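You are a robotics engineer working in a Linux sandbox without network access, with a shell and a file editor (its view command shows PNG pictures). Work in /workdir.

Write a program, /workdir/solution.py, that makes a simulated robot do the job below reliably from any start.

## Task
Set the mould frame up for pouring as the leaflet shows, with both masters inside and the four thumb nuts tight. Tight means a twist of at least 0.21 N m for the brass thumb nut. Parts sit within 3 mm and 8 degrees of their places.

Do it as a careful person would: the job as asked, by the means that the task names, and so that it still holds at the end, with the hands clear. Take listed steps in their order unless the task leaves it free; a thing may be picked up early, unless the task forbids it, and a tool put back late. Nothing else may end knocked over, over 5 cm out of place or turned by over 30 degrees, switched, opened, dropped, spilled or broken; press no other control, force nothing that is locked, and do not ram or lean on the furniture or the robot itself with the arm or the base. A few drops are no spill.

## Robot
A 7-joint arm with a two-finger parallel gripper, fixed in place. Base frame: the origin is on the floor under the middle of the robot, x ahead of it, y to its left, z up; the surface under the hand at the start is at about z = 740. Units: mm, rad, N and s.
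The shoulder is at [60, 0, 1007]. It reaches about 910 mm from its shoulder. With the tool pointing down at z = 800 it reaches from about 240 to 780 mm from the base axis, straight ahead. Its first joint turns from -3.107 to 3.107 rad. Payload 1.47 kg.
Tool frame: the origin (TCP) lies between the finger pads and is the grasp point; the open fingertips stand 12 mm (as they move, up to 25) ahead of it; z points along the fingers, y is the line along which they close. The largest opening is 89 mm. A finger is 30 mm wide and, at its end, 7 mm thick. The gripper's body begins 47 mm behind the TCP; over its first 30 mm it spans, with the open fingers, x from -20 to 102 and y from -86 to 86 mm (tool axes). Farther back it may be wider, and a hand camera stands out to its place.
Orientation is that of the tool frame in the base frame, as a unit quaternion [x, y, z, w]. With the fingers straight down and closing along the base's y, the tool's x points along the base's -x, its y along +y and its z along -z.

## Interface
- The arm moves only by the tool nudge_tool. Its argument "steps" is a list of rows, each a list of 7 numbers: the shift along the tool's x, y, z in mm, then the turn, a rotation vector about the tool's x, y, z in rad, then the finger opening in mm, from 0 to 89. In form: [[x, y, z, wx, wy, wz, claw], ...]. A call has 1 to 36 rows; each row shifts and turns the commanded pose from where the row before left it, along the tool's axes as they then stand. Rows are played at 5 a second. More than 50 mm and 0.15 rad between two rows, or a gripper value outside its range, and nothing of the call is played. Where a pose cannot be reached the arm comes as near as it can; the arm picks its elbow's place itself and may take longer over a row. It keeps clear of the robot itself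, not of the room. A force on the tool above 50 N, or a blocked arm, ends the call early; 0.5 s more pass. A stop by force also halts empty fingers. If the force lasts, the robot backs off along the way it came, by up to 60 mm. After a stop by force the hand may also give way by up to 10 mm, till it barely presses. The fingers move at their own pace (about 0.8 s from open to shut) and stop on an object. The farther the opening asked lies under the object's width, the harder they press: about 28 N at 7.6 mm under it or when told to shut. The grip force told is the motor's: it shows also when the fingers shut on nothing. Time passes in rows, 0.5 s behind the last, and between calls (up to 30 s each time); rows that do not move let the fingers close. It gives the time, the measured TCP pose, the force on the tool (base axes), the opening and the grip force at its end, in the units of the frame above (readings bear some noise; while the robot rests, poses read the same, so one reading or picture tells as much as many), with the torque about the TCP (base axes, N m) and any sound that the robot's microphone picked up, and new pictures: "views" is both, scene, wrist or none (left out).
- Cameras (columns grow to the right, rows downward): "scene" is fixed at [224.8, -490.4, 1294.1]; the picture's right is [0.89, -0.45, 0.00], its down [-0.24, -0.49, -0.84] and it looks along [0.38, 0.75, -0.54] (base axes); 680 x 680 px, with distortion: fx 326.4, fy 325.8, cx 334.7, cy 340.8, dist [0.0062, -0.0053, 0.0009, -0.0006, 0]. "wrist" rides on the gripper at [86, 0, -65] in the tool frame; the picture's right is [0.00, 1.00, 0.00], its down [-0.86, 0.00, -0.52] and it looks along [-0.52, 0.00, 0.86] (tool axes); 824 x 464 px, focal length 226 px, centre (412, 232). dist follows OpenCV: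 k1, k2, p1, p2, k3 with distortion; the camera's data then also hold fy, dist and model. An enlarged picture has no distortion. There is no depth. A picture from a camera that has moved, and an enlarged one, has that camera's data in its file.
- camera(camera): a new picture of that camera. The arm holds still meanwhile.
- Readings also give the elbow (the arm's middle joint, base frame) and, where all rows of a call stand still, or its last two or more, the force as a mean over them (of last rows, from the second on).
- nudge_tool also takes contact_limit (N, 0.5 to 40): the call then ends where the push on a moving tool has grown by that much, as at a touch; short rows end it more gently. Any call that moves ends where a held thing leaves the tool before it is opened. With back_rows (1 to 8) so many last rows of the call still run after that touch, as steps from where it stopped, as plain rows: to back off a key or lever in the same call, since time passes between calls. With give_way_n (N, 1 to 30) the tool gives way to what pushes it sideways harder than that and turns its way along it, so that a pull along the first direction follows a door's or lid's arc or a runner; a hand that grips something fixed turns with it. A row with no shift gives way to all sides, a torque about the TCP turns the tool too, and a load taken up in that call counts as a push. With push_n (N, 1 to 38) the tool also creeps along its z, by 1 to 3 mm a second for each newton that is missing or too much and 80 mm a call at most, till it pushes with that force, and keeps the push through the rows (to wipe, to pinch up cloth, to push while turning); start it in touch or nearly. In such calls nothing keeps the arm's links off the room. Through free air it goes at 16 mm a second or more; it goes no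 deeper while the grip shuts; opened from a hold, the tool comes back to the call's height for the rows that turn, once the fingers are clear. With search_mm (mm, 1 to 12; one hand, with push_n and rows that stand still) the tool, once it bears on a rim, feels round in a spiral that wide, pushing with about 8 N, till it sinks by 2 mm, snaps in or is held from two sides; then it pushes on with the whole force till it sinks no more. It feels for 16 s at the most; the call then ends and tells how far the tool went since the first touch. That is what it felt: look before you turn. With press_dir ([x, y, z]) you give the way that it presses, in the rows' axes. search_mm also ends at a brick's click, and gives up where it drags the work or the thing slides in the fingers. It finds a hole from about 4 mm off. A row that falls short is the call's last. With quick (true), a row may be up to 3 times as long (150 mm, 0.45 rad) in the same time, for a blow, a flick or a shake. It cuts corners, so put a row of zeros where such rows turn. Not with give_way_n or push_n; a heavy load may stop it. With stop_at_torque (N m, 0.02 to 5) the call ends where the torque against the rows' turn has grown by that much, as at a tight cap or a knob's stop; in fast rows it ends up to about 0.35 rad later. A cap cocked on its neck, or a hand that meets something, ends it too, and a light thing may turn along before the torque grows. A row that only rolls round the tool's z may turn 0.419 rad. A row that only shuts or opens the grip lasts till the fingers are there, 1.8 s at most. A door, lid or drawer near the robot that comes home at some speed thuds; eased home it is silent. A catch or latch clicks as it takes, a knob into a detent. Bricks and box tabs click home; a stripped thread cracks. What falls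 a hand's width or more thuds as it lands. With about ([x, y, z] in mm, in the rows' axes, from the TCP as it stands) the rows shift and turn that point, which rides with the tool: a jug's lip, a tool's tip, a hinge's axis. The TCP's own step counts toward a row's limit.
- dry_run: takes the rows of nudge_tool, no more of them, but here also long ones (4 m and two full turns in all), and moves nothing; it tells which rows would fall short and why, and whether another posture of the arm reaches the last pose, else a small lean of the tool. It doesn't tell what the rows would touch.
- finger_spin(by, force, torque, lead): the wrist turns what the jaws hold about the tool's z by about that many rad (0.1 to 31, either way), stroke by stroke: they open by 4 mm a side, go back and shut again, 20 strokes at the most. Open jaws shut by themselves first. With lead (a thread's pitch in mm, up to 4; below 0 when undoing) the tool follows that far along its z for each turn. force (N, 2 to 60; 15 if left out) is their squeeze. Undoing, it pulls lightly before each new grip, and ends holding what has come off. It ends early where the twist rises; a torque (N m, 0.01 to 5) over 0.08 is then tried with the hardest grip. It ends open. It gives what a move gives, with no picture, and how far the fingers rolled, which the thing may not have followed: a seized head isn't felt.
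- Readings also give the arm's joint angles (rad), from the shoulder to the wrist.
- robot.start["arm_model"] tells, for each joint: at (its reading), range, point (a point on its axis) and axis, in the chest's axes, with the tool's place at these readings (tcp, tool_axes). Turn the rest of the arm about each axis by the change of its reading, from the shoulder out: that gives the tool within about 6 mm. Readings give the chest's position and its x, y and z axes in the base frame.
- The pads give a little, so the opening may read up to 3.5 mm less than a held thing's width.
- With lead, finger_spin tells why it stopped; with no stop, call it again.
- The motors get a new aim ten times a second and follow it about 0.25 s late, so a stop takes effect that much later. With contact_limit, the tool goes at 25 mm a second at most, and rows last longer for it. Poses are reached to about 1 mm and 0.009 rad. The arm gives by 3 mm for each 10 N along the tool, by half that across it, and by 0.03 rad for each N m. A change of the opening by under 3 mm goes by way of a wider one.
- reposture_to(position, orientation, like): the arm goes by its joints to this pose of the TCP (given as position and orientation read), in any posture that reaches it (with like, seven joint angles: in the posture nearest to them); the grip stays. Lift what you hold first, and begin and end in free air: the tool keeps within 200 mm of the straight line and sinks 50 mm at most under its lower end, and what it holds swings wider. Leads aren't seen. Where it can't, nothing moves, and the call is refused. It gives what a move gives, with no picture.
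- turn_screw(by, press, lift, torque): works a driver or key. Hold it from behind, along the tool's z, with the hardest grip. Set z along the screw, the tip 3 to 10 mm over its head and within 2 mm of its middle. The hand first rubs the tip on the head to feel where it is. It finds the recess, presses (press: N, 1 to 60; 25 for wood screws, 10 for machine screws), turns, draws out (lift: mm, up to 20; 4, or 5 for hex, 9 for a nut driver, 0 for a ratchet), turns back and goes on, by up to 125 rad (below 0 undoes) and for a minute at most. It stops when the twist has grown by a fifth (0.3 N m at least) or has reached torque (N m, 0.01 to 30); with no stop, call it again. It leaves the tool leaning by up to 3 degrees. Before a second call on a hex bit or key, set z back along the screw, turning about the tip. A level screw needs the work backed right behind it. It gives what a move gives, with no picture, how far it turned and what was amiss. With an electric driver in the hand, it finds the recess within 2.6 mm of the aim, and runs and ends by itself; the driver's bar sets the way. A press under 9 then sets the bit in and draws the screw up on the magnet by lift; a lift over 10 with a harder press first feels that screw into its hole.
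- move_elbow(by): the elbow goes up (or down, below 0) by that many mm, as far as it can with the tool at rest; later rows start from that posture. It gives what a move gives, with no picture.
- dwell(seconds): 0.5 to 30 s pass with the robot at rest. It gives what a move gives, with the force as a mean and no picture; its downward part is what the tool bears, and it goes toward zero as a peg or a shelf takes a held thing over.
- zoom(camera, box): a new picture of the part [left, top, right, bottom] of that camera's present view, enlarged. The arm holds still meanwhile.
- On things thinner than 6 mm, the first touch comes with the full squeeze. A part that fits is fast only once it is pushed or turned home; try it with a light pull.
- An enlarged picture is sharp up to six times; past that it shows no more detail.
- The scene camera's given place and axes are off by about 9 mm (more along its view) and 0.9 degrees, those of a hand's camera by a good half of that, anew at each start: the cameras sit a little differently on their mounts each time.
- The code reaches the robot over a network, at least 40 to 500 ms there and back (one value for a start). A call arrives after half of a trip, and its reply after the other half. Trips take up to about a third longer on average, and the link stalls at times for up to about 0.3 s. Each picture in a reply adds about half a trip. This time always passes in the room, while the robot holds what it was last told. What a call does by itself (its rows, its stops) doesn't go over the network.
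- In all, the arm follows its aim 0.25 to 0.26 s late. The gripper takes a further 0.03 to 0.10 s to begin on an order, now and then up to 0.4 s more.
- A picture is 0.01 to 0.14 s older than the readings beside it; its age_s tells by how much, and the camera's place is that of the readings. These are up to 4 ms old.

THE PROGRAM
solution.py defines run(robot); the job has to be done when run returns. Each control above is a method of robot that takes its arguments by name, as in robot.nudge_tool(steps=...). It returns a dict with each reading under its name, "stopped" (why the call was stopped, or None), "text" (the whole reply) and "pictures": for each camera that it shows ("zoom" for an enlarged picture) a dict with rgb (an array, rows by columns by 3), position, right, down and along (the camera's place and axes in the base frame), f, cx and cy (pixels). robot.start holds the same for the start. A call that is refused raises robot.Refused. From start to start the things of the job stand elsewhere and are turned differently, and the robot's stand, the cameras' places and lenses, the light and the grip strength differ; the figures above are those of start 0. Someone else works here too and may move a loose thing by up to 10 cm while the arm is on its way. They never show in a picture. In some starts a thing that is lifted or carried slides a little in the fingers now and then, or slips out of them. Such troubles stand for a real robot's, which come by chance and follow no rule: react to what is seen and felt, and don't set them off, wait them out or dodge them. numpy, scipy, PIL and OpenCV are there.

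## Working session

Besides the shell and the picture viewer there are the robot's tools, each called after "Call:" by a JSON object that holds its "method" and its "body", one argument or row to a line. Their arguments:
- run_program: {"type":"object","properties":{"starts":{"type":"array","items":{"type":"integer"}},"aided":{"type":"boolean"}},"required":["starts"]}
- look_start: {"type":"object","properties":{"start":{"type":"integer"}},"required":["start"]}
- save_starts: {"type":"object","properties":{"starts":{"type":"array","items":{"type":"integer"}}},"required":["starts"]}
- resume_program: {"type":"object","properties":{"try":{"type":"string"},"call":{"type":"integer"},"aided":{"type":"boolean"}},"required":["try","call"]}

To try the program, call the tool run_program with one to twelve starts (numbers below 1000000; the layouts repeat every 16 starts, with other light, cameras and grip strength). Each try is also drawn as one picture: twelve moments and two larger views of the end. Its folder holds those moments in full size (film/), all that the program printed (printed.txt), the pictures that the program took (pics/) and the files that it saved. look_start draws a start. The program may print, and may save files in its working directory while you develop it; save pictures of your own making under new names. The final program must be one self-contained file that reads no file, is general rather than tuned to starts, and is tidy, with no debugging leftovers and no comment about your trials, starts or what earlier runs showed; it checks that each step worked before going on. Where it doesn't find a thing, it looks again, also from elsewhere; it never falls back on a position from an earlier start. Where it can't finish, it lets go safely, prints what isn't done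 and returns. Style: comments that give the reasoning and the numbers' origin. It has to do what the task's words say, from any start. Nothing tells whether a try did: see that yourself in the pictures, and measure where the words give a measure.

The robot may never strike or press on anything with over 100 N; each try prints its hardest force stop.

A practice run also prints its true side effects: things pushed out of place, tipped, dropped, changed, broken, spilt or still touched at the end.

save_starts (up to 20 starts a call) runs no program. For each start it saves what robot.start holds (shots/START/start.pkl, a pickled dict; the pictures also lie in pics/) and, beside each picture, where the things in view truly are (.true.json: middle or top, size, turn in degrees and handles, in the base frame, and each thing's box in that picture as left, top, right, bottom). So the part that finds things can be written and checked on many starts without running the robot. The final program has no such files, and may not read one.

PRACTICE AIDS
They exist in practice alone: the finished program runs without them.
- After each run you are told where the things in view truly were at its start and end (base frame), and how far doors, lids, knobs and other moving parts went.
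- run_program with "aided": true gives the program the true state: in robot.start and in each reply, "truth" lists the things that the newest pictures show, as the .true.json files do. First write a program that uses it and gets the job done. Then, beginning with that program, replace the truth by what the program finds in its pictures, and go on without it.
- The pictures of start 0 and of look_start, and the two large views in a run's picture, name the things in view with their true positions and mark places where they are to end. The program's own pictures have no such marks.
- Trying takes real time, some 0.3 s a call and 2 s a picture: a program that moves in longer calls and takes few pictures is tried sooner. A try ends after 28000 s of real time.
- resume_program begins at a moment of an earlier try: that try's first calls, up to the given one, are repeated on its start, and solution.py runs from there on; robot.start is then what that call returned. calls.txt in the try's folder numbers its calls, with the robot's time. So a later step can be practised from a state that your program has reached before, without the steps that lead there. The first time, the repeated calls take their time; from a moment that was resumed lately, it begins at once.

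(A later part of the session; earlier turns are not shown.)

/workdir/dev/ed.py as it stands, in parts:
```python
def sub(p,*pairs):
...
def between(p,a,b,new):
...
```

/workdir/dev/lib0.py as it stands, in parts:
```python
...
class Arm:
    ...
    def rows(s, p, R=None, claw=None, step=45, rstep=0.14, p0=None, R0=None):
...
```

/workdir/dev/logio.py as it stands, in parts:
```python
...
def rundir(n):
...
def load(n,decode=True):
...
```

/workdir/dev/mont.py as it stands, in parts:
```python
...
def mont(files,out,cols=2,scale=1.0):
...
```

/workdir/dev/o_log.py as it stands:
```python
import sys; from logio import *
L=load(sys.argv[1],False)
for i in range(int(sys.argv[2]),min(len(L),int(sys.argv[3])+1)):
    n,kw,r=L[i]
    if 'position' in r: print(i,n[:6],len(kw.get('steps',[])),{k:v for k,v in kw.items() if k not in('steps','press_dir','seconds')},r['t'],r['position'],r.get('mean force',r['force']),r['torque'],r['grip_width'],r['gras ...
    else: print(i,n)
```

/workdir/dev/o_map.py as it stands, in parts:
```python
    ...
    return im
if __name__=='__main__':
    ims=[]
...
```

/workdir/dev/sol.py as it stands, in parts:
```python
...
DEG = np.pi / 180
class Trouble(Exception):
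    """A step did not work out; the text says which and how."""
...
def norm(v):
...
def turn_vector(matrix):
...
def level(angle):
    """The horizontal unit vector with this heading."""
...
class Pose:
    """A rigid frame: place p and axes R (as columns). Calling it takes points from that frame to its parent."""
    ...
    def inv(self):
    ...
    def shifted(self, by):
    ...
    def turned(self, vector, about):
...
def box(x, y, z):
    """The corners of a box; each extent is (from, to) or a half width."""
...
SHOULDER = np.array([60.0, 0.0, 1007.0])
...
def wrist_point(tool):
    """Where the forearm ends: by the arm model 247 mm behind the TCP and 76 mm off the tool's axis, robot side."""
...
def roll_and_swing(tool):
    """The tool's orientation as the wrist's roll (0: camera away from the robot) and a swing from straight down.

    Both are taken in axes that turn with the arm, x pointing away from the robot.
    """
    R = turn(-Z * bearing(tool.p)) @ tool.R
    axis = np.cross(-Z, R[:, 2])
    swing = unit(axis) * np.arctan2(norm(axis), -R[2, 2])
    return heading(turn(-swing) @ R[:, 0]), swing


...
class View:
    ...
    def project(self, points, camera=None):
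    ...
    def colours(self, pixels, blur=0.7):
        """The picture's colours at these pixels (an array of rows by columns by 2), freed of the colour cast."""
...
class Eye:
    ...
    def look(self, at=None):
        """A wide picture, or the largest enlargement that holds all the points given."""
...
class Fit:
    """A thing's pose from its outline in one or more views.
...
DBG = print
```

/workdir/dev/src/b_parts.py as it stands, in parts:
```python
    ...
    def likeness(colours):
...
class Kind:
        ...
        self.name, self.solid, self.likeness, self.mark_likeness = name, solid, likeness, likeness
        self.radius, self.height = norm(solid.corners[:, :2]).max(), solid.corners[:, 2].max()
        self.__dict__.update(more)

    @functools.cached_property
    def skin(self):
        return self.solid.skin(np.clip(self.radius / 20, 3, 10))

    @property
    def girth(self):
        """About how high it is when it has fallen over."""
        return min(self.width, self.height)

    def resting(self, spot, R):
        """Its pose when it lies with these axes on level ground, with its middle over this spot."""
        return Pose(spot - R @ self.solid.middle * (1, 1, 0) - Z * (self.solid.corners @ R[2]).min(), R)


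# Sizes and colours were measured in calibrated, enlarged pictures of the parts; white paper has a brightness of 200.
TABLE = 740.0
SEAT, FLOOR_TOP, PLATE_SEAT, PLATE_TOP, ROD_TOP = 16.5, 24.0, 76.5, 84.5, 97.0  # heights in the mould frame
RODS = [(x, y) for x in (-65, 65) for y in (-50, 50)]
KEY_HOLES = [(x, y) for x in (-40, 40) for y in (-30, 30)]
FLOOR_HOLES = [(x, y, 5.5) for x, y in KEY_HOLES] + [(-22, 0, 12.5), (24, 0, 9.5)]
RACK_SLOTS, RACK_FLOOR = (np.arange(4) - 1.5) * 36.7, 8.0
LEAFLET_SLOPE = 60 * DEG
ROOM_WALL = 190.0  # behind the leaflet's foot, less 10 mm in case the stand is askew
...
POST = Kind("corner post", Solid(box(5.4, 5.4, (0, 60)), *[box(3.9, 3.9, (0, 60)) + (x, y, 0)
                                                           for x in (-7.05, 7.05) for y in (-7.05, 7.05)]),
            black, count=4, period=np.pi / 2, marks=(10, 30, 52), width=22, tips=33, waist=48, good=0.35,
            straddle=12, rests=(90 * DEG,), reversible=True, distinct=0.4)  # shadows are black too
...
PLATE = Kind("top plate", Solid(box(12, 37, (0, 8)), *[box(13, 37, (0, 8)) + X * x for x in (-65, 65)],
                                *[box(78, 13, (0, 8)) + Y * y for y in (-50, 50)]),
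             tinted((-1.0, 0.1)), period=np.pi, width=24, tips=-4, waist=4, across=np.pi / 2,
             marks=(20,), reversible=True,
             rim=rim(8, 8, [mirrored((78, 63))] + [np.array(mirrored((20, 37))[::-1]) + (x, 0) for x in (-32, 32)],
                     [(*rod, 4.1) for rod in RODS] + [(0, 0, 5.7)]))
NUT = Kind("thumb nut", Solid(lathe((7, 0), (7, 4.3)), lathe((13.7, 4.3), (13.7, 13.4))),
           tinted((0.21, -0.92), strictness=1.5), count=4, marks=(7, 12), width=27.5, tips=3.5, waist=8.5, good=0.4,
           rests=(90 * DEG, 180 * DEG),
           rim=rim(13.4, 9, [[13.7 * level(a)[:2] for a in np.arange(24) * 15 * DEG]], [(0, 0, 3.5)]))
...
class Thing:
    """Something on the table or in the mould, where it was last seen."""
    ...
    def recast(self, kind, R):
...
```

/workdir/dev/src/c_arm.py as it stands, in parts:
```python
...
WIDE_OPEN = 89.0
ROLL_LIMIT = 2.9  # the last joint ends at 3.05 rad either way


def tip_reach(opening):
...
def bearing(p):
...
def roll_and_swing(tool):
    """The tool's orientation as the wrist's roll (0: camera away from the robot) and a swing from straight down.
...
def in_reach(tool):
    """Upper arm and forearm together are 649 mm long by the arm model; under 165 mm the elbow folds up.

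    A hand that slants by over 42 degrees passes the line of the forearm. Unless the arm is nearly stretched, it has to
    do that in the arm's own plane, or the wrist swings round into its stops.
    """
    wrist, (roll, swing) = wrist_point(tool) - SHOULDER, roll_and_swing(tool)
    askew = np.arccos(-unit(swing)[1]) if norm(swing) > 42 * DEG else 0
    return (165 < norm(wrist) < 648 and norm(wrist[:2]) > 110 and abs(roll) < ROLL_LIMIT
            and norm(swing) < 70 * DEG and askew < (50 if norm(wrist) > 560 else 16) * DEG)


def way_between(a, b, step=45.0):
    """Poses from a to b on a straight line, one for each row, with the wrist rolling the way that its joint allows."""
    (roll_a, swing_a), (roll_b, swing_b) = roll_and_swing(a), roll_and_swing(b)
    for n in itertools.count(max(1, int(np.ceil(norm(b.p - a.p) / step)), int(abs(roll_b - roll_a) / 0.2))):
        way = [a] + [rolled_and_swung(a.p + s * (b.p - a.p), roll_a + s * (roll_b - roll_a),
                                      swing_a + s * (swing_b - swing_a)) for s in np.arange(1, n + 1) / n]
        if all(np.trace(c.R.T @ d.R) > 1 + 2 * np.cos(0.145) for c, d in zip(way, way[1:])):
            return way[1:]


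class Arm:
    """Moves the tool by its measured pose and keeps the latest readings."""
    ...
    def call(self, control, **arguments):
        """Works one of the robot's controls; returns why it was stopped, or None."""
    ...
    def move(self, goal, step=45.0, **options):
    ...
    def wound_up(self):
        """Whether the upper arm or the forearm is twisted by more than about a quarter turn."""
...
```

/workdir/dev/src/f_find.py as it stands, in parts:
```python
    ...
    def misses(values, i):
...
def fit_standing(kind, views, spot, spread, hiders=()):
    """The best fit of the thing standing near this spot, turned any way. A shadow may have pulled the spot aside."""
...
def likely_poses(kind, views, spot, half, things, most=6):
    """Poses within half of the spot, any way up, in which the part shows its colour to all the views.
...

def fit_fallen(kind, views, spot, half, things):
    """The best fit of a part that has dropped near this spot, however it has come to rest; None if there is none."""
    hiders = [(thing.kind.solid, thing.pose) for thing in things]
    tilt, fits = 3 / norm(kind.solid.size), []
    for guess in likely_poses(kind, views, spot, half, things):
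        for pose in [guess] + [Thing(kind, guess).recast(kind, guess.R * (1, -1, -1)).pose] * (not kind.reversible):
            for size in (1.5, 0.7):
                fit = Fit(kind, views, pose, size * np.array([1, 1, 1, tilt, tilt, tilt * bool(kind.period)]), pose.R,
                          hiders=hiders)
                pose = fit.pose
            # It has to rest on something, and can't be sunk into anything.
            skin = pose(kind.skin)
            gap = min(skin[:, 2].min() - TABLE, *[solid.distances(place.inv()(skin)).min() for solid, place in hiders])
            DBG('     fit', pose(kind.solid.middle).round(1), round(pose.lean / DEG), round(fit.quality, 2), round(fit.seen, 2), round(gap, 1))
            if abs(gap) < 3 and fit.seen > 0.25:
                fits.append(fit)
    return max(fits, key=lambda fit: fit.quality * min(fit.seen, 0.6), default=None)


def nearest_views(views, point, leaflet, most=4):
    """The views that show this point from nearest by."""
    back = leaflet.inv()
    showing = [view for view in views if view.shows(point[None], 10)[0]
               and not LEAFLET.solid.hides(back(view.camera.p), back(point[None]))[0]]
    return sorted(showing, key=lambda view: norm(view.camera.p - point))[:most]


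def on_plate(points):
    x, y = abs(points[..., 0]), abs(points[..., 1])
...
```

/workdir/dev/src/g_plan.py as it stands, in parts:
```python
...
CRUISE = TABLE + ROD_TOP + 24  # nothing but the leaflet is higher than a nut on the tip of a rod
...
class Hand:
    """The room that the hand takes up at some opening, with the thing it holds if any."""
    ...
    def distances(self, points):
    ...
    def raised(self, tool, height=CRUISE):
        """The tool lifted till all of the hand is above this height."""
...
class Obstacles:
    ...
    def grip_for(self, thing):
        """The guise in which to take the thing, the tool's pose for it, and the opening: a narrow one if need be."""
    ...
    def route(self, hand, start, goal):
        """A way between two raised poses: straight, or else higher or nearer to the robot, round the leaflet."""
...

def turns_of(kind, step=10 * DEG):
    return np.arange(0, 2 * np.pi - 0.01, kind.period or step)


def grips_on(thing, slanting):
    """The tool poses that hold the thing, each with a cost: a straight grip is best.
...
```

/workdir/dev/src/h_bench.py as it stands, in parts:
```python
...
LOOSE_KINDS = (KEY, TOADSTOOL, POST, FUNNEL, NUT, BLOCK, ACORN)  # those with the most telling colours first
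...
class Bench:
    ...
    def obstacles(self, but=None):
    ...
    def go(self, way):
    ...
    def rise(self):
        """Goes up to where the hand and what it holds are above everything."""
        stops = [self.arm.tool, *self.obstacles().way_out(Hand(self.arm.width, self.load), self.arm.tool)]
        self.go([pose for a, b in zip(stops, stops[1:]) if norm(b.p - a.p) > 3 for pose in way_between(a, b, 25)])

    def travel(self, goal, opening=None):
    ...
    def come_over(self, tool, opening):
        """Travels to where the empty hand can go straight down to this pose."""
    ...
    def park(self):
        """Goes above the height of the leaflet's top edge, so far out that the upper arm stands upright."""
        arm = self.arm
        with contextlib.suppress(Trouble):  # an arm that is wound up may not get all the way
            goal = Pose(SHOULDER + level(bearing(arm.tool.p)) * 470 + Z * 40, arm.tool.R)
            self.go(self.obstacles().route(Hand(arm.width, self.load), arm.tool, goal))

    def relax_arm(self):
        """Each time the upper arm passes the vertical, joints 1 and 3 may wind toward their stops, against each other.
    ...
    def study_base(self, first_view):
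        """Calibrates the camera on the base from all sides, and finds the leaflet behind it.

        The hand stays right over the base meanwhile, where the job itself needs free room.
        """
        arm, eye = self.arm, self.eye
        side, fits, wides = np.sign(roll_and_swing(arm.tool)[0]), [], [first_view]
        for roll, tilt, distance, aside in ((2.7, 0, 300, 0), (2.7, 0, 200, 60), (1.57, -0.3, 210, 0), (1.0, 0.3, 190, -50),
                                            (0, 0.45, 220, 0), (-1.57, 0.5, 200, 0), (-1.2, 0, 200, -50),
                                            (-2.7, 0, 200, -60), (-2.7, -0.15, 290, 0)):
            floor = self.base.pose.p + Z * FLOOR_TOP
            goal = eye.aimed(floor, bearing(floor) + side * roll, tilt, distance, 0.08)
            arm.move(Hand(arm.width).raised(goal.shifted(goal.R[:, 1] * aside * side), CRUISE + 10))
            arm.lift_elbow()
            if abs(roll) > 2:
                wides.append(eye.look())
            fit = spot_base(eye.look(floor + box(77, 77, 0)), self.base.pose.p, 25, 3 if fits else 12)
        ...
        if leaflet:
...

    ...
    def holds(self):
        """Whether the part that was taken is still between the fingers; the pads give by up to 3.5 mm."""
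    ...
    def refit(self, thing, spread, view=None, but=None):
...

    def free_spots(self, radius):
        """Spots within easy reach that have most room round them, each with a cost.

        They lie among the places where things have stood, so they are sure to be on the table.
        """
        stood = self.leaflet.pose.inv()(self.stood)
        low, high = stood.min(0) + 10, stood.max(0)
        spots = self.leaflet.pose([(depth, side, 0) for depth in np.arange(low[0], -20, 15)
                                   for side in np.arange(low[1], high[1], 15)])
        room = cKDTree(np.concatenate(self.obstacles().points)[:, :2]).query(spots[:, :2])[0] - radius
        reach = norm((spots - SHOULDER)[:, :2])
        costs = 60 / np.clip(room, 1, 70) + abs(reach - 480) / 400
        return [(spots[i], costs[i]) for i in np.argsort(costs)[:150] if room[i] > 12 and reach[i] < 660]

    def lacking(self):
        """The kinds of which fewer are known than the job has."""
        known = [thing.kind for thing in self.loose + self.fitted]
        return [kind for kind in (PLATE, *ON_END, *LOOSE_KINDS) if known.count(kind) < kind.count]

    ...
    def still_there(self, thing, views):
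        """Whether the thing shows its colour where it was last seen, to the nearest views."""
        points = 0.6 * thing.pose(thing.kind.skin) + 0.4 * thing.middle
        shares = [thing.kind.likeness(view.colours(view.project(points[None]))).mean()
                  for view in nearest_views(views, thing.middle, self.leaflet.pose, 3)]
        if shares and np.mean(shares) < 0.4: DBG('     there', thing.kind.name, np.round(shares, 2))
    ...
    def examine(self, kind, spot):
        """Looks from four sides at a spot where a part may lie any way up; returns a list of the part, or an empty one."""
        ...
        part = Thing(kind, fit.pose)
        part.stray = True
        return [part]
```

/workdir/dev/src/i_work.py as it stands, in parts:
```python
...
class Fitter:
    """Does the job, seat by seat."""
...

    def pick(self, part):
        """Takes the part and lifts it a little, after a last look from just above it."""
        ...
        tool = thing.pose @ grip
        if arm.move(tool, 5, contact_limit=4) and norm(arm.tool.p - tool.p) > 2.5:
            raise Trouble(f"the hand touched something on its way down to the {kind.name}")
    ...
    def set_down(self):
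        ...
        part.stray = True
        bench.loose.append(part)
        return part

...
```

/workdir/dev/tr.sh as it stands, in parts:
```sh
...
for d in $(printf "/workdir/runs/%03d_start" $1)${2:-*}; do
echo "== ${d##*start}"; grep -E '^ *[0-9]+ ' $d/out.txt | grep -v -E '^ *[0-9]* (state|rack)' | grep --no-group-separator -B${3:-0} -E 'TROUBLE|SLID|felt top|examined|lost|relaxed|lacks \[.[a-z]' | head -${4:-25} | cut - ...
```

```bash
cd /workdir && sed -n '/^ 2[12][0-9] /,/^ 327 /p' runs/028_start34/out.txt | cut -c1-170 | head -70; grep -B8 -A8 TROUBLE runs/028_start35/out.txt | cut -c1-170
```

```text
 210    hold [0.15 0.13 0.07] [0.   0.16 0.33] -4.0 0.65 0.66 
 216    first [ 0.5 -0.3  7.2]
 218    touch 2 [-0.7  0.8  4.4]
 219    down [-0.6  0.7  0.7] [ 0.  0. -0.] False
 224    base [-0.06  0.31  0.  ] -6 1.0 0.68
 224    sits [-0.68 -0.15 -0.76] -0.8 0.79 1.0
 224 state 6 t 297.6
 228 corner post [299. -69. 740.] seen [ 0.4 -0.1  0. ] 0.93 1.0 tilt 0 0 gap 25.0
 231    width 22.1 [ 0.1  0.2 -0. ] [-0.6  0.   0.3] 23.8
 233 TROUBLE the arm was stopped on its way: stopped in row 5: the held thing left the tool; the commanded pose is now the measured one | stopped in row 5: the held thing
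 251      there top plate [0.35 0.35 0.36]
 263      likely [ 289. -132.  754.] 80 0.33
 263      likely [ 286. -130.  752.] 80 0.33
 263      likely [ 288. -134.  755.] 94 0.32
 263      likely [ 287. -131.  751.] 92 0.32
 263      likely [ 288. -131.  752.] 91 0.32
 263      likely [ 287. -136.  751.] 89 0.31
 263      fit [ 285.9 -130.7  750.4] 88 0.32 1.0 -5.1
 263      fit [ 284.4 -130.3  752.2] 84 0.41 1.0 -3.3
 263      fit [ 284.4 -131.1  752.9] 91 0.44 1.0 -0.5
 263      fit [ 283.6 -130.8  750.8] 90 0.61 1.0 -0.4
 263      fit [ 284.4 -131.   752.7] 90 0.45 1.0 -0.4
 263      fit [ 283.  -130.7  751.3] 90 0.41 1.0 -0.3
 263    examined corner post [ 285. -113.  740.] (array([ 283.6, -130.8,  750.8]), 90, 0.61, 1.0)
 263 survey lacks [] 17
 263 state 6 t 358.9
 267 corner post [ 286. -101.  751.] seen [ 0.7 -0.2  0. ] 0.42 1.0 tilt 54 36 gap 2.9
 271    width 22.2 [ 0.1 -0.  -0. ] [-0.  -0.1 -1. ] 24.6
 277    hold [ 0.16 -0.07  0.36] [ 0.51 -0.1   0.42] 10.0 0.76 0.72 
 280    set down 90 [ 318.5 -451.1  750.9] [ 0.6 -0.6  0.1] True
 286 corner post [ 318. -451.  751.] seen [-0.1  0.4  0. ] 0.92 1.0 tilt 28 62 gap 23.0
 290    width 22.1 [0.2 0.  0.8] [-0.4 -0.8  0.5] 22.5
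 295    hold [-0.28  0.02 -0.03] [ 0.53 -0.   -1.03] -4.0 0.66 0.72 
 298    set down 0 [ 303.2 -424.6  740.6] [ 0.3 -0.2  0.5] True
 304 corner post [ 303. -425.  740.] seen [-0.5  0.8  0. ] 0.96 1.0 tilt 0 0 gap 25.0
 307    width 21.9 [ 0.  0. -0.] [ 0.3 -0.4 -0.2] 26.8
 309 TROUBLE the arm was stopped on its way: stopped in row 5: the held thing left the tool; the commanded pose is now the measured one | stopped in row 5: the held thing
 327      there top plate [0.35 0.35 0.37]
 600    eased [ 0.1 -1.4  5.9] [-0.6 -0.2  3.4] 10
 601    spun 20.4 7 [-0.5 -1.   3. ] [-0.3 -0.4  1.1  2.6  0.5  0.8  3.1] None
 604    spun 38.1 9 [-0.2 -1.1  0.7] [ 0.3 -0.2  0.5  2.6  0.2  0.8  0.7] the twist at the wrist rose to the torque asked for
 608    base [-0.5  -0.43 -0.09] -1 0.94 0.71
 608    sits [-0.07 -0.23  1.08] 1.1 0.97 1.0
 608 state 19 t 1445.5
 613 funnel [284. 695. 740.] seen [1.1 1.2 0. ] 0.75 1.0 tilt 12 12 gap 14.3
 617    width 39.6 [ 0.2 -0.1 -0.1] [-0.1 -0.2 -0.3] 21.4
 619 TROUBLE the arm fell short of a pose |  39.6
 623    base [ 0.1  -0.12 -0.16] 0 0.72 0.69
 625    hold [ 0.25 -0.15  0.31] [-0.17 -0.2   0.58] -6.0 0.8 0.78 
 631    first [ 0.1  0.2 13.4]
 631    touch 0 [ 0.1  0.2 13.4]
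 632    down [0.4 1.5 1.4] [-1. -2. -0.] False
 633    down [0.3 1.4 0.4] [ 0. -0.  0.] False
 638    base [-0.24  0.1  -0.17] 0 0.93 0.63
 638    sits [-0.19  0.63  0.23] 0.2 0.89 1.0
```

```bash
cd /workdir/dev && cat o_j.py; python3 - <<'E'
from logio import *
for run,a,b in (('28_30',0,27),('28_35',608,621),('28_39',616,628)):
    L=load(run,False);print(run)
    for i in range(a,b+1):
        n,kw,r=L[i]
        if n in('nudge_tool','move_elbow','start','reposture_to'): print(i,n[:6],len(kw.get('steps',[])),r['position'],np.round(r['joint angles'],2),r['elbow'],[l[:200] for l in r['text'].split('\n') if 'reach' in l or 'short' in l])
E
python3 o_log.py 28_34 304 311 | cut -c1-220;python3 o_log.py 28_34 230 235 | cut -c1-220; python3 o_log.py 28_34 1138 1144 | cut -c1-220
```

```text
import sys; from logio import *
for run in sys.argv[1:]:
    L=load(run,False); J=np.array([r['joint angles'] for _,_,r in L if 'joint angles' in r]); I=[i for i,(_,_,r) in enumerate(L) if 'joint angles' in r]
    F=np.array([np.linalg.norm(r['force']) for _,_,r in L if 'force' in r])
    print(run,len(L),'max|j|',abs(J).max(0),'j3>1.5:',[I[k] for k in np.nonzero(abs(J[:,2])>1.5)[0][[0,-1]]] if (abs(J[:,2])>1.5).any() else '', 'elbow lifts',sum(n=='move_elbow' for n,_,_ in L),'F',F.max().round(),[ (i,r['heard']) for i,(_,_,r) in enumerate(L) if r.get('heard')][:4])
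28_30
0 start 0 [449.6, 111.3, 1048.7] [ 1.67 -0.67 -1.04  2.03 -0.57  1.5  -2.36] [121.4, -154.8, 1252.2] []
1 nudge_ 2 [369.5, 87.4, 1077.3] [ 1.45 -0.87 -0.73  2.18 -0.54  1.65 -2.21] [68.6, -202.4, 1226.3] []
4 nudge_ 7 [423.0, 344.4, 967.6] [ 2.72 -0.36 -1.81  1.89 -0.38  1.19 -2.38] [183.7, -0.6, 1274.7] []
5 move_e 0 [422.7, 344.5, 966.9] [ 2.78 -0.28 -1.91  1.91 -0.29  1.16 -2.44] [169.9, 8.4, 1283.4] ['out of reach, approached as far as the arm can: row 1']
10 nudge_ 3 [457.5, 428.5, 885.0] [ 3.06 -0.93 -1.85  1.61 -0.92  1.32 -2.08] [306.0, 30.2, 1170.2] []
11 move_e 0 [457.0, 427.5, 884.3] [ 3.06 -0.93 -1.85  1.61 -0.92  1.32 -2.08] [308.6, 31.1, 1169.6] ['out of reach, approached as far as the arm can: row 1']
16 nudge_ 9 [454.0, 403.2, 886.7] [ 3.06 -1.2  -1.56  1.64 -1.36  1.74 -0.99] [337.2, 30.6, 1114.0] ['out of reach, approached as far as the arm can: row 8 (row 8: joint 1 at its end (1 is at the shoulder); short by 2.0 mm and 0.122 rad)']
17 move_e 0 [453.8, 403.3, 886.6] [ 3.06 -1.12 -1.62  1.64 -1.29  1.67 -1.  ] [332.4, 33.3, 1133.1] ['out of reach, approached as far as the arm can: row 1']
20 nudge_ 7 [434.0, 333.2, 887.5] [ 2.45 -1.32 -1.44  2.1  -1.19  1.26 -0.31] [309.4, -137.7, 1087.6] []
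21 move_e 0 [434.3, 333.4, 887.3] [ 2.44 -0.65 -1.7   2.17 -0.55  0.78 -0.69] [234.1, -78.5, 1234.5] []
24 nudge_ 8 [447.3, 342.6, 887.9] [ 2.63 -0.16 -1.95  2.4  -0.47  0.26  0.35] [136.9, 12.7, 1292.2] []
27 nudge_ 12 [448.4, 393.6, 890.0] [ 3.06 -1.1  -1.6   1.75 -1.42  1.73  2.19] [327.2, 29.4, 1138.5] ['out of reach, approached as far as the arm can: row 11 (row 11: joint 1 at its end (1 is at the shoulder); short by 6.0 mm and 0.122 rad)']
28_35
609 move_e 0 [236.7, 331.3, 903.3] [ 0.58 -0.39  0.59  2.62  0.03  0.71  0.92] [-17.9, -14.3, 1295.3] ['out of reach, approached as far as the arm can: row 1']
610 nudge_ 24 [281.9, 693.8, 885.4] [ 1.16  1.18  0.63  0.55 -0.78  1.48 -1.7 ] [147.3, 273.2, 1078.0] []
611 nudge_ 3 [282.1, 695.9, 822.6] [ 1.11  1.2   0.61  0.7  -0.8   1.34 -1.65] [160.7, 272.6, 1069.5] []
614 nudge_ 6 [281.8, 695.2, 794.9] [ 1.11  1.24  0.6   0.71 -0.81  1.29 -1.63] [160.1, 274.0, 1064.7] []
615 nudge_ 1 [282.3, 695.4, 797.6] [ 1.11  1.24  0.61  0.7  -0.8   1.3  -1.64] [163.0, 274.7, 1061.7] []
616 nudge_ 1 [282.2, 695.7, 796.1] [ 1.1   1.23  0.6   0.73 -0.81  1.28 -1.62] [164.1, 272.5, 1068.1] []
617 nudge_ 1 [282.2, 695.6, 795.9] [ 1.1   1.23  0.6   0.73 -0.81  1.28 -1.62] [164.1, 272.5, 1068.1] []
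618 nudge_ 3 [282.2, 696.1, 815.7] [ 1.11  1.21  0.6   0.71 -0.8   1.32 -1.63] [161.1, 270.2, 1072.3] []
619 nudge_ 5 [281.1, 692.9, 905.4] [ 1.23  1.22  0.56  0.37 -0.74  1.56 -1.76] [131.1, 283.5, 1064.9] ['out of reach, approached as far as the arm can: row 5 (row 5: the arm is stretched; short by 10.0 mm and 0.0 rad)']
620 nudge_ 1 [280.0, 691.1, 917.3] [ 1.23  1.18  0.53  0.4  -0.7   1.56 -1.76] [130.7, 280.4, 1073.8] []
621 nudge_ 22 [302.3, 346.3, 917.9] [ 0.63  0.07  0.33  2.08 -0.02  1.22  0.06] [105.0, 55.8, 1296.4] []
28_39
616 nudge_ 3 [282.4, 360.4, 897.6] [ 0.55 -0.22  0.5   2.55  0.05  0.56  0.26] [30.7, 8.6, 1303.1] []
619 nudge_ 9 [146.0, 706.7, 884.8] [ 1.32  1.17  0.5   0.51 -0.46  1.52  0.34] [104.9, 287.1, 1079.9] []
620 nudge_ 3 [146.9, 704.7, 819.0] [ 1.25  1.14  0.5   0.78 -0.47  1.31  0.39] [126.9, 278.0, 1088.8] []
623 nudge_ 4 [147.4, 705.0, 799.9] [ 1.24  1.16  0.5   0.8  -0.48  1.27  0.38] [128.0, 280.7, 1082.6] []
624 nudge_ 1 [147.7, 705.0, 800.2] [ 1.24  1.16  0.5   0.8  -0.48  1.27  0.38] [128.0, 280.7, 1082.6] []
625 nudge_ 3 [147.4, 704.6, 820.0] [ 1.25  1.14  0.5   0.78 -0.47  1.31  0.38] [127.4, 279.2, 1087.2] []
626 nudge_ 5 [148.5, 703.3, 901.3] [ 1.33  1.15  0.48  0.48 -0.44  1.55  0.32] [104.4, 283.6, 1084.3] ['out of reach, approached as far as the arm can: row 5 (row 5: the arm is stretched; short by 21.0 mm and 0.0 rad)']
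627 nudge_ 1 [148.4, 700.6, 920.2] [ 1.4   1.13  0.19  0.44 -0.17  1.58  0.26] [97.9, 283.8, 1086.6] []
628 nudge_ 8 [323.5, 405.4, 923.5] [ 0.87  0.1   0.13  2.06 -0.02  1.    0.25] [104.9, 65.8, 1295.2] []
304 zoom
305 nudge_ 8 {'contact_limit': 4} 429.9 [303.9, -423.4, 797.1] [-0.3, 0.4, 1.3] [0.01, 0.0, 0.0] 35.2 0.0  
306 nudge_ 1 {} 430.8 [303.1, -424.3, 797.7] [0.0, -0.5, -0.4] [-0.04, 0.0, -0.01] 35.2 0.1  
307 nudge_ 1 {} 432.6 [303.2, -424.4, 797.8] [0.03, 0.01, -0.03] [-0.02, -0.02, 0.03] 21.9 26.8  
308 nudge_ 3 {} 433.9 [302.4, -424.8, 817.8] [0.2, -1.9, -1.1] [0.03, -0.01, 0.0] 21.9 27.7  
309 nudge_ 5 {} 436.1 [302.0, -424.2, 920.4] [-0.4, 0.1, 1.7] [0.01, -0.01, 0.0] 12.3 0.1 stopped in row 5: the held thing left the tool; the commande ['heard: thud, thud']
310 nudge_ 1 {} 437.2 [301.9, -424.2, 920.2] [0.22, -0.04, -0.12] [-0.03, 0.0, -0.01] 16.5 0.0  
311 nudge_ 34 {} 444.8 [448.8, 249.6, 965.3] [-0.7, 0.8, 0.2] [-0.01, 0.0, 0.01] 88.9 0.0  
230 nudge_ 1 {} 308.2 [299.1, -68.8, 798.3] [-0.3, -0.2, -1.0] [0.02, -0.03, 0.02] 36.0 0.0  
231 nudge_ 1 {} 309.6 [299.1, -68.8, 798.3] [0.07, 0.22, -0.02] [0.02, -0.02, -0.01] 22.1 23.8  
232 nudge_ 3 {} 310.9 [299.0, -69.0, 818.7] [-0.2, 0.6, -0.5] [0.01, 0.0, 0.0] 22.1 23.8  
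233 nudge_ 5 {} 312.9 [299.1, -69.4, 917.4] [0.1, -0.1, 0.1] [0.0, 0.03, 0.01] 12.6 0.0 stopped in row 5: the held thing left the tool; the commande 
234 nudge_ 1 {} 313.8 [299.1, -69.5, 917.4] [0.06, 0.17, 0.12] [0.0, -0.01, 0.02] 16.5 0.1  
235 move_e 0 {'by': 150} 314.9 [299.0, -69.5, 917.4] [-1.2, 0.9, 0.0] [0.02, 0.0, 0.0] 16.5 0.0  
1138 nudge_ 1 {} 2151.4 [704.0, -364.9, 770.5] [-0.8, -0.2, 0.1] [0.0, -0.04, 0.02] 41.7 0.2  
1139 nudge_ 1 {} 2152.7 [704.1, -365.1, 770.8] [-0.14, 0.12, 0.36] [-0.03, -0.01, -0.02] 27.5 22.8  
1140 nudge_ 3 {} 2154.0 [703.5, -364.6, 790.9] [0.0, 0.5, -0.7] [-0.01, -0.01, -0.01] 26.8 22.4  
1141 nudge_ 5 {} 2155.9 [703.1, -364.4, 892.4] [0.6, -0.4, -0.3] [-0.02, 0.02, -0.01] 26.8 0.1  ['heard: thud']
1142 nudge_ 17 {} 2157.1 [682.4, -368.0, 893.3] [-0.2, -0.8, 0.8] [0.07, 0.0, 0.02] 18.4 0.2 stopped in row 3: the held thing left the tool; the commande 
1143 nudge_ 1 {} 2158.2 [683.4, -366.1, 892.9] [0.05, -0.01, -0.16] [-0.02, 0.02, 0.05] 22.4 0.1  
1144 nudge_ 6 {} 2160.1 [443.6, -421.5, 964.6] [-0.3, -0.1, 0.3] [0.0, -0.01, -0.01] 88.7 0.1  
```

View /workdir/runs/028_start34/film.png

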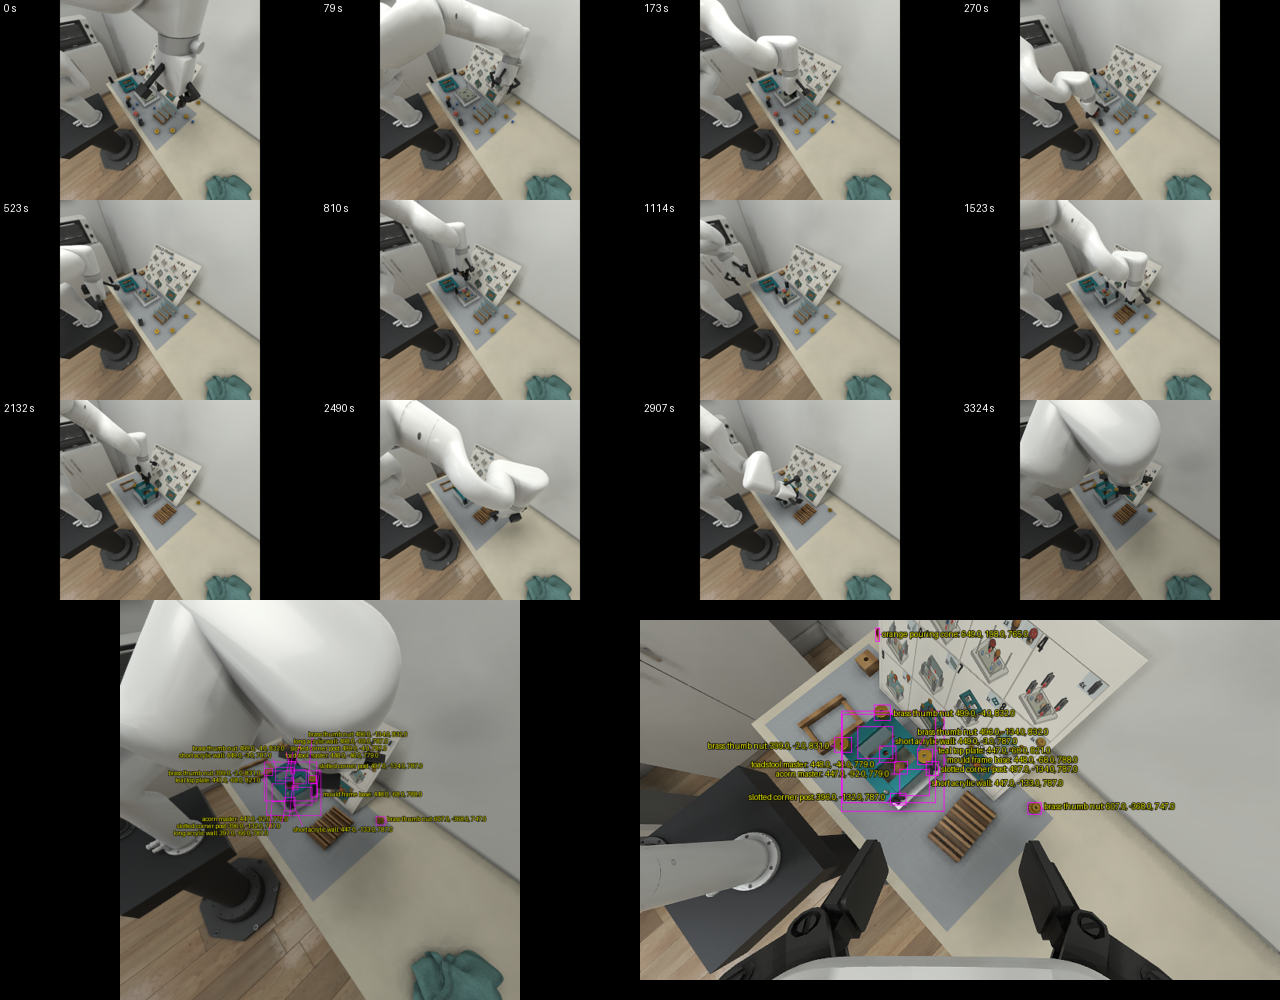

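```bash
cd /workdir/dev
grep -E '^ (39[5-9]) ' ../runs/028_start34/out.txt | cut -c1-200; cat o_ov.py; ls ../runs/028_start34/exam* | wc -l; OMP_NUM_THREADS=1 python3 fitio.py 3 400 28_34:398,267,228
```

```text
 398 corner post [ 294. -237.  740.] seen [-5.3 -1.6  0. ] 0.34 1.0 tilt 0 0 gap 25.0
 398 TROUBLE the corner post is not where it was |  35.9
from logio import *
from mont import mont
import sol as S
from sol import *
def overlay(v,fit,n=400,pad=1.25):
    t=fit.traces[0];px=v.project(fit.pose(t.points));al=v.project(fit.pose(fit.kind.solid.corners)) if hasattr(fit,'kind') else px
    al=np.clip(al,0,v.size)
    c=(al.min(0)+al.max(0))/2;s=n/pad/np.ptp(al,axis=0).max()
    A=np.array([[s,0,n/2-s*c[0]],[0,s,n/2-s*c[1]]]);im=cv2.warpAffine(np.clip(v.rgb*v.eye.gains,0,255).astype(np.uint8)[:,:,::-1].copy(),A,(n,n),flags=cv2.INTER_CUBIC)
    m=t.misses(fit.pose)
    for q,w,e in zip(px,t.weight,m): cv2.circle(im,tuple(np.round((q-c)*s+n/2).astype(int)),1,(0,255,0) if w>0.3 and abs(e)<2 else (0,255,255) if w>0.3 else (0,0,255),-1)
    cv2.putText(im,f'{v.call} q{fit.quality:.2f} s{fit.seen:.2f}',(3,14),0,0.5,(0,255,255),1)
    return im
63
28_34 398 refit POST [-0.5  -2.56  0.  ] 0.24 was [-5.33 -1.63  0.  ] 0.34
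28_34 267 refit POST [ 0.74 -0.25  0.  ] 0.42 was [ 0.74 -0.24  0.  ] 0.42
28_34 228 refit POST [ 0.36 -0.15  0.  ] 0.92 was [ 0.35 -0.15  0.  ] 0.93
```

View /tmp/m.png

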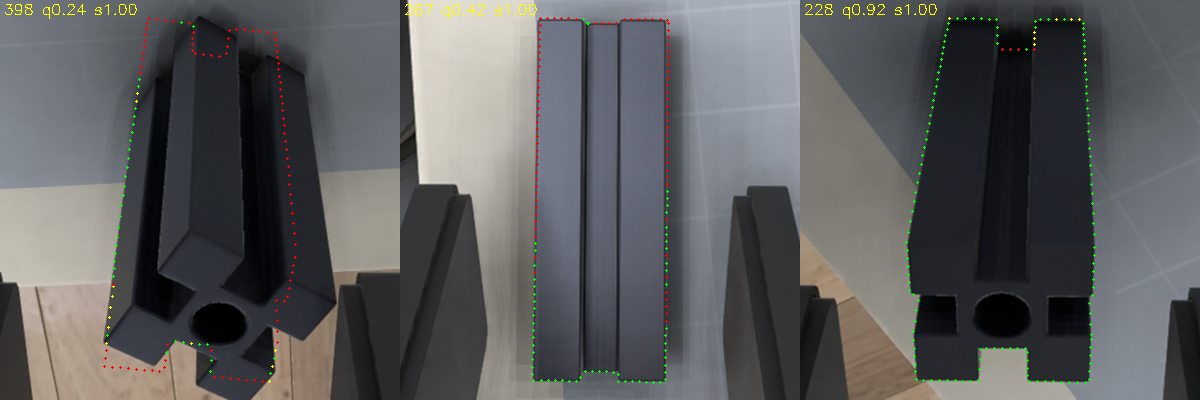

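```bash
cd /workdir/dev && cat ed.py; OMP_NUM_THREADS=1 python3 - <<'E'
from o_ov import *
import glob
for d in sorted(glob.glob('/workdir/runs/02[168]_*'))+sorted(glob.glob('/workdir/runs/019_*')):
    run=d.split('/')[-1].replace('start','')
    L=load(run,False);mx=0
    for i,(n,kw,r) in enumerate(L):
        if 'position' in r:
            t=Pose(r['position'],Rot.from_quat(r['orientation']).as_matrix());w=norm(wrist_point(t)-SHOULDER);mx=max(mx,w)
            if 'stretched' in r['text'] and n=='nudge_tool': print('  ',run,i,round(w),np.round(r['joint angles'],2))
    print(run,round(mx),end='; ')
E
```

```text
def sub(p,*pairs):
    p='/workdir/dev/'+p; s=open(p).read()
    for a,b in pairs:
        assert s.count(a)==1,(p,a,s.count(a))
        s=s.replace(a,b)
    open(p,'w').write(s)
def between(p,a,b,new):
    p='/workdir/dev/'+p; s=open(p).read(); assert s.count(a)==1,(p,a,s.count(a))
    i=s.index(a); j=s.index(b,i+1) if b else len(s)
    open(p,'w').write(s[:i]+new+s[j:])
021_11 647; 021_12 635; 021_15 643; 021_9 645; 026_16 604; 026_17 636; 026_18 597; 026_19 643; 026_20 594; 026_21 644; 026_22 588; 026_23 642; 026_26 636; 028_30 523; 028_32 617; 028_34 638;    028_35 619 648 [ 1.23  1.22  0.56  0.37 -0.74  1.56 -1.76]
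028_35 648;    028_39 626 648 [ 1.33  1.15  0.48  0.48 -0.44  1.55  0.32]
028_39 649; 019_12 603; 019_13 644; 019_14 638; 019_15 553; 
```

```bash
cd /workdir/dev && python3 - <<'E'
from ed import *
sub('src/c_arm.py',
('''def way_between(a, b, step=45.0):''','''def drawn_in(tool):
    """The tool drawn toward the robot by as much as the arm would be overstretched."""
    return tool.shifted(-1.1 * level(bearing(tool.p)) * max(0, norm(wrist_point(tool) - SHOULDER) - STRETCH))


def way_between(a, b, step=45.0):'''),
('''ROLL_LIMIT = 2.9  # the last joint ends at 3.05 rad either way
''','''ROLL_LIMIT = 2.9  # the last joint ends at 3.05 rad either way
STRETCH = 648.0  # upper arm and forearm together, by the arm model
'''),
('''    """Upper arm and forearm together are 649 mm long by the arm model; under 165 mm the elbow folds up.
''','''    """Whether the arm can take this pose; with the wrist under 165 mm from the shoulder, the elbow folds up.
'''),
('''165 < norm(wrist) < 648 and''','''165 < norm(wrist) < STRETCH and'''))
sub('src/b_parts.py',
('''    @property
    def girth(self):''','''    @property
    def core(self):
        """Points well inside it."""
        return np.concatenate([0.6 * piece + 0.4 * piece.mean(0) for piece in self.solid.pieces])

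    @property
    def girth(self):'''),
('''        return Pose(spot - R @ self.solid.middle * (1, 1, 0) - Z * (self.solid.corners @ R[2]).min(), R)
''','''        return Pose(spot - R @ self.solid.middle * (1, 1, 0) - Z * (self.solid.corners @ R[2]).min(), R)

    def toppled(self, R, rest):
        """These axes turned the shortest way till it lies at this one of its rests."""
        ups = np.array([np.sin(rest) * level(yaw + np.pi / 2) + np.cos(rest) * Z for yaw in turns_of(self)])
        return Rotation.align_vectors([Z], [R @ ups[np.argmax(ups @ R[2])]])[0].as_matrix() @ R


def turns_of(kind, step=10 * DEG):
    return np.arange(0, 2 * np.pi - 0.01, kind.period or step)
'''))
sub('src/g_plan.py',
('''def turns_of(kind, step=10 * DEG):
    return np.arange(0, 2 * np.pi - 0.01, kind.period or step)


''',''))
sub('src/h_bench.py',
('''        self.go([pose for a, b in zip(stops, stops[1:]) if norm(b.p - a.p) > 3 for pose in way_between(a, b, 25)])
''','''        legs = [(a, b) for a, b in zip(stops, stops[1:]) if norm(b.p - a.p) > 3]
        self.go([drawn_in(pose) for a, b in legs for pose in way_between(a, b, 25)])
'''),
('''            self.go(self.obstacles().route(Hand(arm.width, self.load), arm.tool, goal))
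''','''            self.go(self.obstacles().route(Hand(arm.width, self.load), arm.tool, goal) if self.leaflet
                    else way_between(arm.tool, goal))
'''),
('''        side, fits, wides = np.sign(roll_and_swing(arm.tool)[0]), [], [first_view]
''','''        side, fits, wides = np.sign(roll_and_swing(arm.tool)[0]), [], [first_view]
        self.relax_arm()  # it starts with its elbow out to one side
'''),
('''            arm.move(Hand(arm.width).raised(goal.shifted(goal.R[:, 1] * aside * side), CRUISE + 10))
''','''            if arm.wound_up():
                self.relax_arm()
            with contextlib.suppress(Trouble):  # a view from a little short of the goal serves as well
                arm.move(Hand(arm.width).raised(goal.shifted(goal.R[:, 1] * aside * side), CRUISE + 10))
'''),
('''        points = 0.6 * thing.pose(thing.kind.skin) + 0.4 * thing.middle
        shares = [thing.kind.likeness(view.colours(view.project(points[None]))).mean()
''','''        shares = [thing.kind.likeness(view.colours(view.project(thing.pose(thing.kind.core)[None]))).mean()
'''))
between('src/h_bench.py','''    def free_spots(self, radius):''','''    def lacking(self):''','''    def free_spots(self, radius):
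        """Spots within easy reach that have most room round them, each with a cost.

        They lie among the places where things have stood, so they are sure to be on the table. The table's edge may be
        right beyond those places, and what topples or rolls there is lost.
        """
        stood = self.leaflet.pose.inv()(self.stood)
        low, high = stood.min(0), stood.max(0)
        grid = np.array([(depth, side, 0) for depth in np.arange(low[0] + 10, -20, 15)
                         for side in np.arange(low[1] + 10, high[1], 15)])
        inland = np.min([grid[:, 0] - low[0], grid[:, 1] - low[1] + 40, high[1] - grid[:, 1] + 40], axis=0)
        spots = self.leaflet.pose(grid)
        room = cKDTree(np.concatenate(self.obstacles().points)[:, :2]).query(spots[:, :2])[0] - radius
        reach = norm((spots - SHOULDER)[:, :2])
        costs = 60 / np.clip(room, 1, 70) + abs(reach - 480) / 400 + np.maximum(110 - inland, 0) / 50
        return [(spots[i], costs[i]) for i in np.argsort(costs)[:150] if room[i] > 12 and reach[i] < 660]

''')
between('src/f_find.py','''def fit_fallen(''','''def nearest_views''','''def fit_fallen(kind, views, spot, half, things):
    """The best fit of a part that has dropped near this spot, however it has come to rest; None if there is none."""
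    hiders = [(thing.kind.solid, thing.pose) for thing in things]
    tilt, fits = 3 / norm(kind.solid.size), []

    def refine(pose, spread, own_axes):
        for size in (1.5, 0.7):
            fit = Fit(kind, views, pose, size * np.array(spread), pose.R if own_axes else np.eye(3), hiders=hiders)
            pose = fit.pose
        # It has to rest on something, can't be sunk into anything, and can't be a part that is known already.
        skin = pose(kind.skin)
        gaps = [thing.kind.solid.distances(thing.pose.inv()(skin)) for thing in things]
        twin = any(thing.kind.likeness is kind.likeness and np.mean(gap < 1.5) > 0.3 for thing, gap in zip(things, gaps))
        DBG('     fit', pose(kind.solid.middle).round(1), round(pose.lean / DEG), round(fit.quality, 2), round(fit.seen, 2), round(np.min([skin[:, 2] - TABLE, *gaps]), 1), twin)
        if abs(np.min([skin[:, 2] - TABLE, *gaps])) < 3 and fit.seen > 0.25 and not twin:
            fits.append(fit)

    guesses = likely_poses(kind, views, spot, half, things)
    for guess, rest in itertools.product(guesses[:2], (0, *kind.rests)):
        pose = kind.resting(np.r_[guess(kind.solid.middle)[:2], TABLE], kind.toppled(guess.R, rest))
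        refine(pose, (2, 2, 0, 0, 0, 2 * tilt), False)
    for guess in guesses:
        for pose in [guess] + [Thing(kind, guess).recast(kind, guess.R * (1, -1, -1)).pose] * (not kind.reversible):
            refine(pose, (1, 1, 1, tilt, tilt, tilt * bool(kind.period)), True)
    return max(fits, key=lambda fit: fit.quality * min(fit.seen, 0.6), default=None)


''')
between('src/i_work.py','''    def pick(self, part):''','''        if arm.move(tool, 5, contact_limit=4)''','''    def approach(self, part):
        """Brings the open hand just above the part for a last look; returns its guise and the tool's pose to take it."""
        arm, bench = self.arm, self.bench
        for _ in range(3):
            thing, tool, opening = bench.obstacles(part).grip_for(part)
            kind, grip = thing.kind, thing.pose.inv() @ tool
            bench.come_over(tool, opening)
            arm.move(min(Hand(opening).raised(tool, thing.top + 8), arm.tool, key=lambda pose: pose.p[2]), 25)
            view = bench.eye.look(thing.surroundings)
            twist = 0.04 * bool(kind.period or thing.pose.lean > 0.5)
            fit = bench.refit(thing, (2, 2, 0, 0, 0, twist), view, but=part)
            DBG(kind.name, thing.pose.p.round(), 'seen', (fit.pose.p - thing.pose.p).round(1), round(fit.quality, 2), round(fit.seen, 2), 'tilt', round(180 - grip.lean / DEG), round(180 - tool.lean / DEG), 'gap', bench.obstacles(part).gaps(Hand(opening), tool)[1:].min().round(1))
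            if fit.quality < 0.6 and kind in LOOSE_KINDS and not part.stray:
                # The survey's wide pictures may have been misled by a shadow, most of all about how a post is turned.
                anew = fit_standing(kind, [view], part.pose.p, 3, bench.hiders(view, part.middle, part))
                if anew.quality > max(fit.quality + 0.2, kind.good) and anew.seen > 0.5:
                    part.pose = anew.pose
                    continue
            if fit.quality < kind.good:
                break
            thing.pose = fit.pose
            return thing, thing.pose @ grip
        bench.loose.remove(part)
        raise Trouble(f"the {kind.name} is not where it was")

    def pick(self, part):
        """Takes the part and lifts it a little."""
        arm, bench = self.arm, self.bench
        thing, tool = self.approach(part)
        kind, opening = thing.kind, arm.claw
        bench.loose.remove(part)  # from here on it is either in the hand or has to be looked for anew
''')
sub('src/i_work.py',
('''                bench.loose.append(part)
                self.pick(part)''','''                part.stray = True
                bench.loose.append(part)
                self.pick(part)'''))
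E
cat > t_drop.py <<'E'

# ---- test harness: lets parts fall on purpose, to practise the recovery ----
_ODDS = {'blue key': .3, 'acorn master': .5, 'toadstool master': .5, 'corner post': .3, 'short wall': .5, 'long wall': .5, 'top plate': .6, 'thumb nut': .7, 'funnel': .7}
_D = dict(rng=None, calls=None, arm=None)
_pick0, _play0, _fill0 = Fitter.pick, Arm.play, Fitter.fill
def _pick1(s, part):
    if _D['rng'] is None: _D['rng'] = np.random.default_rng(int(abs(s.bench.eye.mount.p.sum()) * 1000))
    _D['calls'] = None
    fresh = not part.stray
    _pick0(s, part)
    if fresh and _D['rng'].random() < _ODDS[part.kind.name]:
        _D['calls'], _D['w'] = _D['rng'].choice(3, p=[.3, .35, .35]), s
def _play1(s, way, **o):
    if _D['calls'] is not None and len(way) >= 2 and _D['w'].bench.load and 'push_n' not in o:
        _D['calls'] -= 1
        if _D['calls'] < 0:
            _D['calls'] = None
            k = int(_D['rng'].integers(0, len(way))); load = _D['w'].bench.load
            way = (way + [way[-1]] * 3)[:k + 3]; rows = []
            for i, (a, b) in enumerate(zip([s.tool] + way, way)):
                st = a.inv() @ b
                rows.append([round(float(v), 5) for v in (*st.p, *turn_vector(st.R), load.kind.width + 4 if i >= k else s.claw)])
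            s.call('nudge_tool', steps=rows[:36]); s.grip(s.claw)
            DBG('DROPPED', load.kind.name, 'from', way[k](load.middle).round(), 'in mould frame', _D['w'].bench.base.pose.inv()(way[k](load.middle)).round())
            s.reply = dict(s.reply, stopped='harness: the held thing left the tool')
            return s.reply['stopped']
    return _play0(s, way, **o)
def _fill1(s, seat):
    if seat.kind is NUT and sum(t.kind is NUT and t.done for t in s.seats) >= 2: return
    try: _fill0(s, seat, 3)
    except Trouble as t:
        DBG('GAVE UP', seat.kind.name, t); _D['lost'] = _D.get('lost', 0) + 1
        if _D['lost'] > 1 or seat.kind in (POST, PLATE): raise
        if s.bench.holds(): s.arm.grip(60); s.bench.load = None
        if seat.kind in s.bench.lacking():
            seat.kind.count -= 1
Fitter.pick, Arm.play, Fitter.fill = _pick1, _play1, _fill1
E
sed -i "s/'TROUBLE|SLID/'DROPPED|GAVE UP|TROUBLE|SLID/" tr.sh
cd /workdir; dev/build.sh dev/t_drop.py; cd dev; cat > o_exam.py <<'E'
"""o_exam.py run_start[:call,...] ... : replays examine() fits, draws the overlays; -v verbose"""
import sys,glob,time; from fitio import *
def exams(a):
    run,_,idx=a.partition(':'); R=Run(run)
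    for c in ([int(i) for i in idx.split(',')] if idx else sorted(int(f.split('exam')[-1][:-4]) for f in glob.glob(rundir(run)+'/exam*.pkl'))):
        e=pickle.load(open(rundir(run)+f'/exam{c}.pkl','rb'))
        yield run,c,getattr(S,e['kind']),[R.view(k) for k in e['calls']],e['spot'],e['half'],[Thing(getattr(S,n),Pose(p,Q)) for n,p,Q in e['things']]
def draw(v,fit,k,spot,half,n):
    al=np.clip(v.project(spot+box(half*.8,half*.8,(0,30))) if fit is None else v.project(fit.pose(fit.kind.solid.corners)),0,v.size)
    c=(al.min(0)+al.max(0))/2;s=n/(1 if fit is None else 1.6)/np.ptp(al,axis=0).max()
    im=cv2.warpAffine(np.clip(v.rgb*v.eye.gains,0,255).astype(np.uint8)[:,:,::-1].copy(),np.array([[s,0,n/2-s*c[0]],[0,s,n/2-s*c[1]]]),(n,n),flags=cv2.INTER_AREA)
    if fit:
        t=fit.traces[k]
        for q,w,e in list(zip(v.project(fit.pose(t.points)),t.weight,t.misses(fit.pose)))[::2]: cv2.circle(im,tuple(np.round((q-c)*s+n/2).astype(int)),1,(0,255,0) if w>0.3 and abs(e)<2 else (0,255,255) if w>0.3 else (0,0,255),-1)
    return im
if __name__=='__main__':
    if '-v' not in sys.argv: S.DBG=lambda *a:None
    ims=[]
    for a in [a for a in sys.argv[1:] if a[0]!='-']:
        for run,c,kind,V,spot,half,things in exams(a):
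            t=time.time(); fit=None if '-raw' in sys.argv else S.fit_fallen(kind,V,spot,half,things)
            print(run,c,kind.name,fit and (fit.pose(kind.solid.middle).round(1),round(fit.pose.lean/DEG),round(fit.quality,2),round(fit.seen,2)),round(time.time()-t),'s')
            for k,v in enumerate(V):
                im=draw(v,fit,k,spot,half,300); cv2.putText(im,f'{run}:{c} '+(f'q{fit.quality:.2f}' if fit else ''),(3,14),0,0.5,(0,255,255),1); ims.append(im)
    mont(ims,'/tmp/m.png',4)
E
OMP_NUM_THREADS=1 timeout 500 python3 o_exam.py 28_34:263,429,842,1173,1202,1214
```

```text
2045 solution.py
28_34 263 corner post (array([ 283.6, -130.8,  750.7]), 90, 0.61, 1.0) 4 s
28_34 429 corner post (array([ 291.3, -241.5,  770. ]), 0, 0.61, 1.0) 4 s
28_34 842 corner post None 4 s
28_34 1173 thumb nut (array([ 607.2, -368.1,  746.7]), 180, 0.79, 1.0) 4 s
28_34 1202 thumb nut (array([ 607.3, -368.2,  746.7]), 180, 0.82, 1.0) 4 s
28_34 1214 thumb nut (array([ 607.2, -368.2,  746.7]), 180, 0.8, 1.0) 4 s
```

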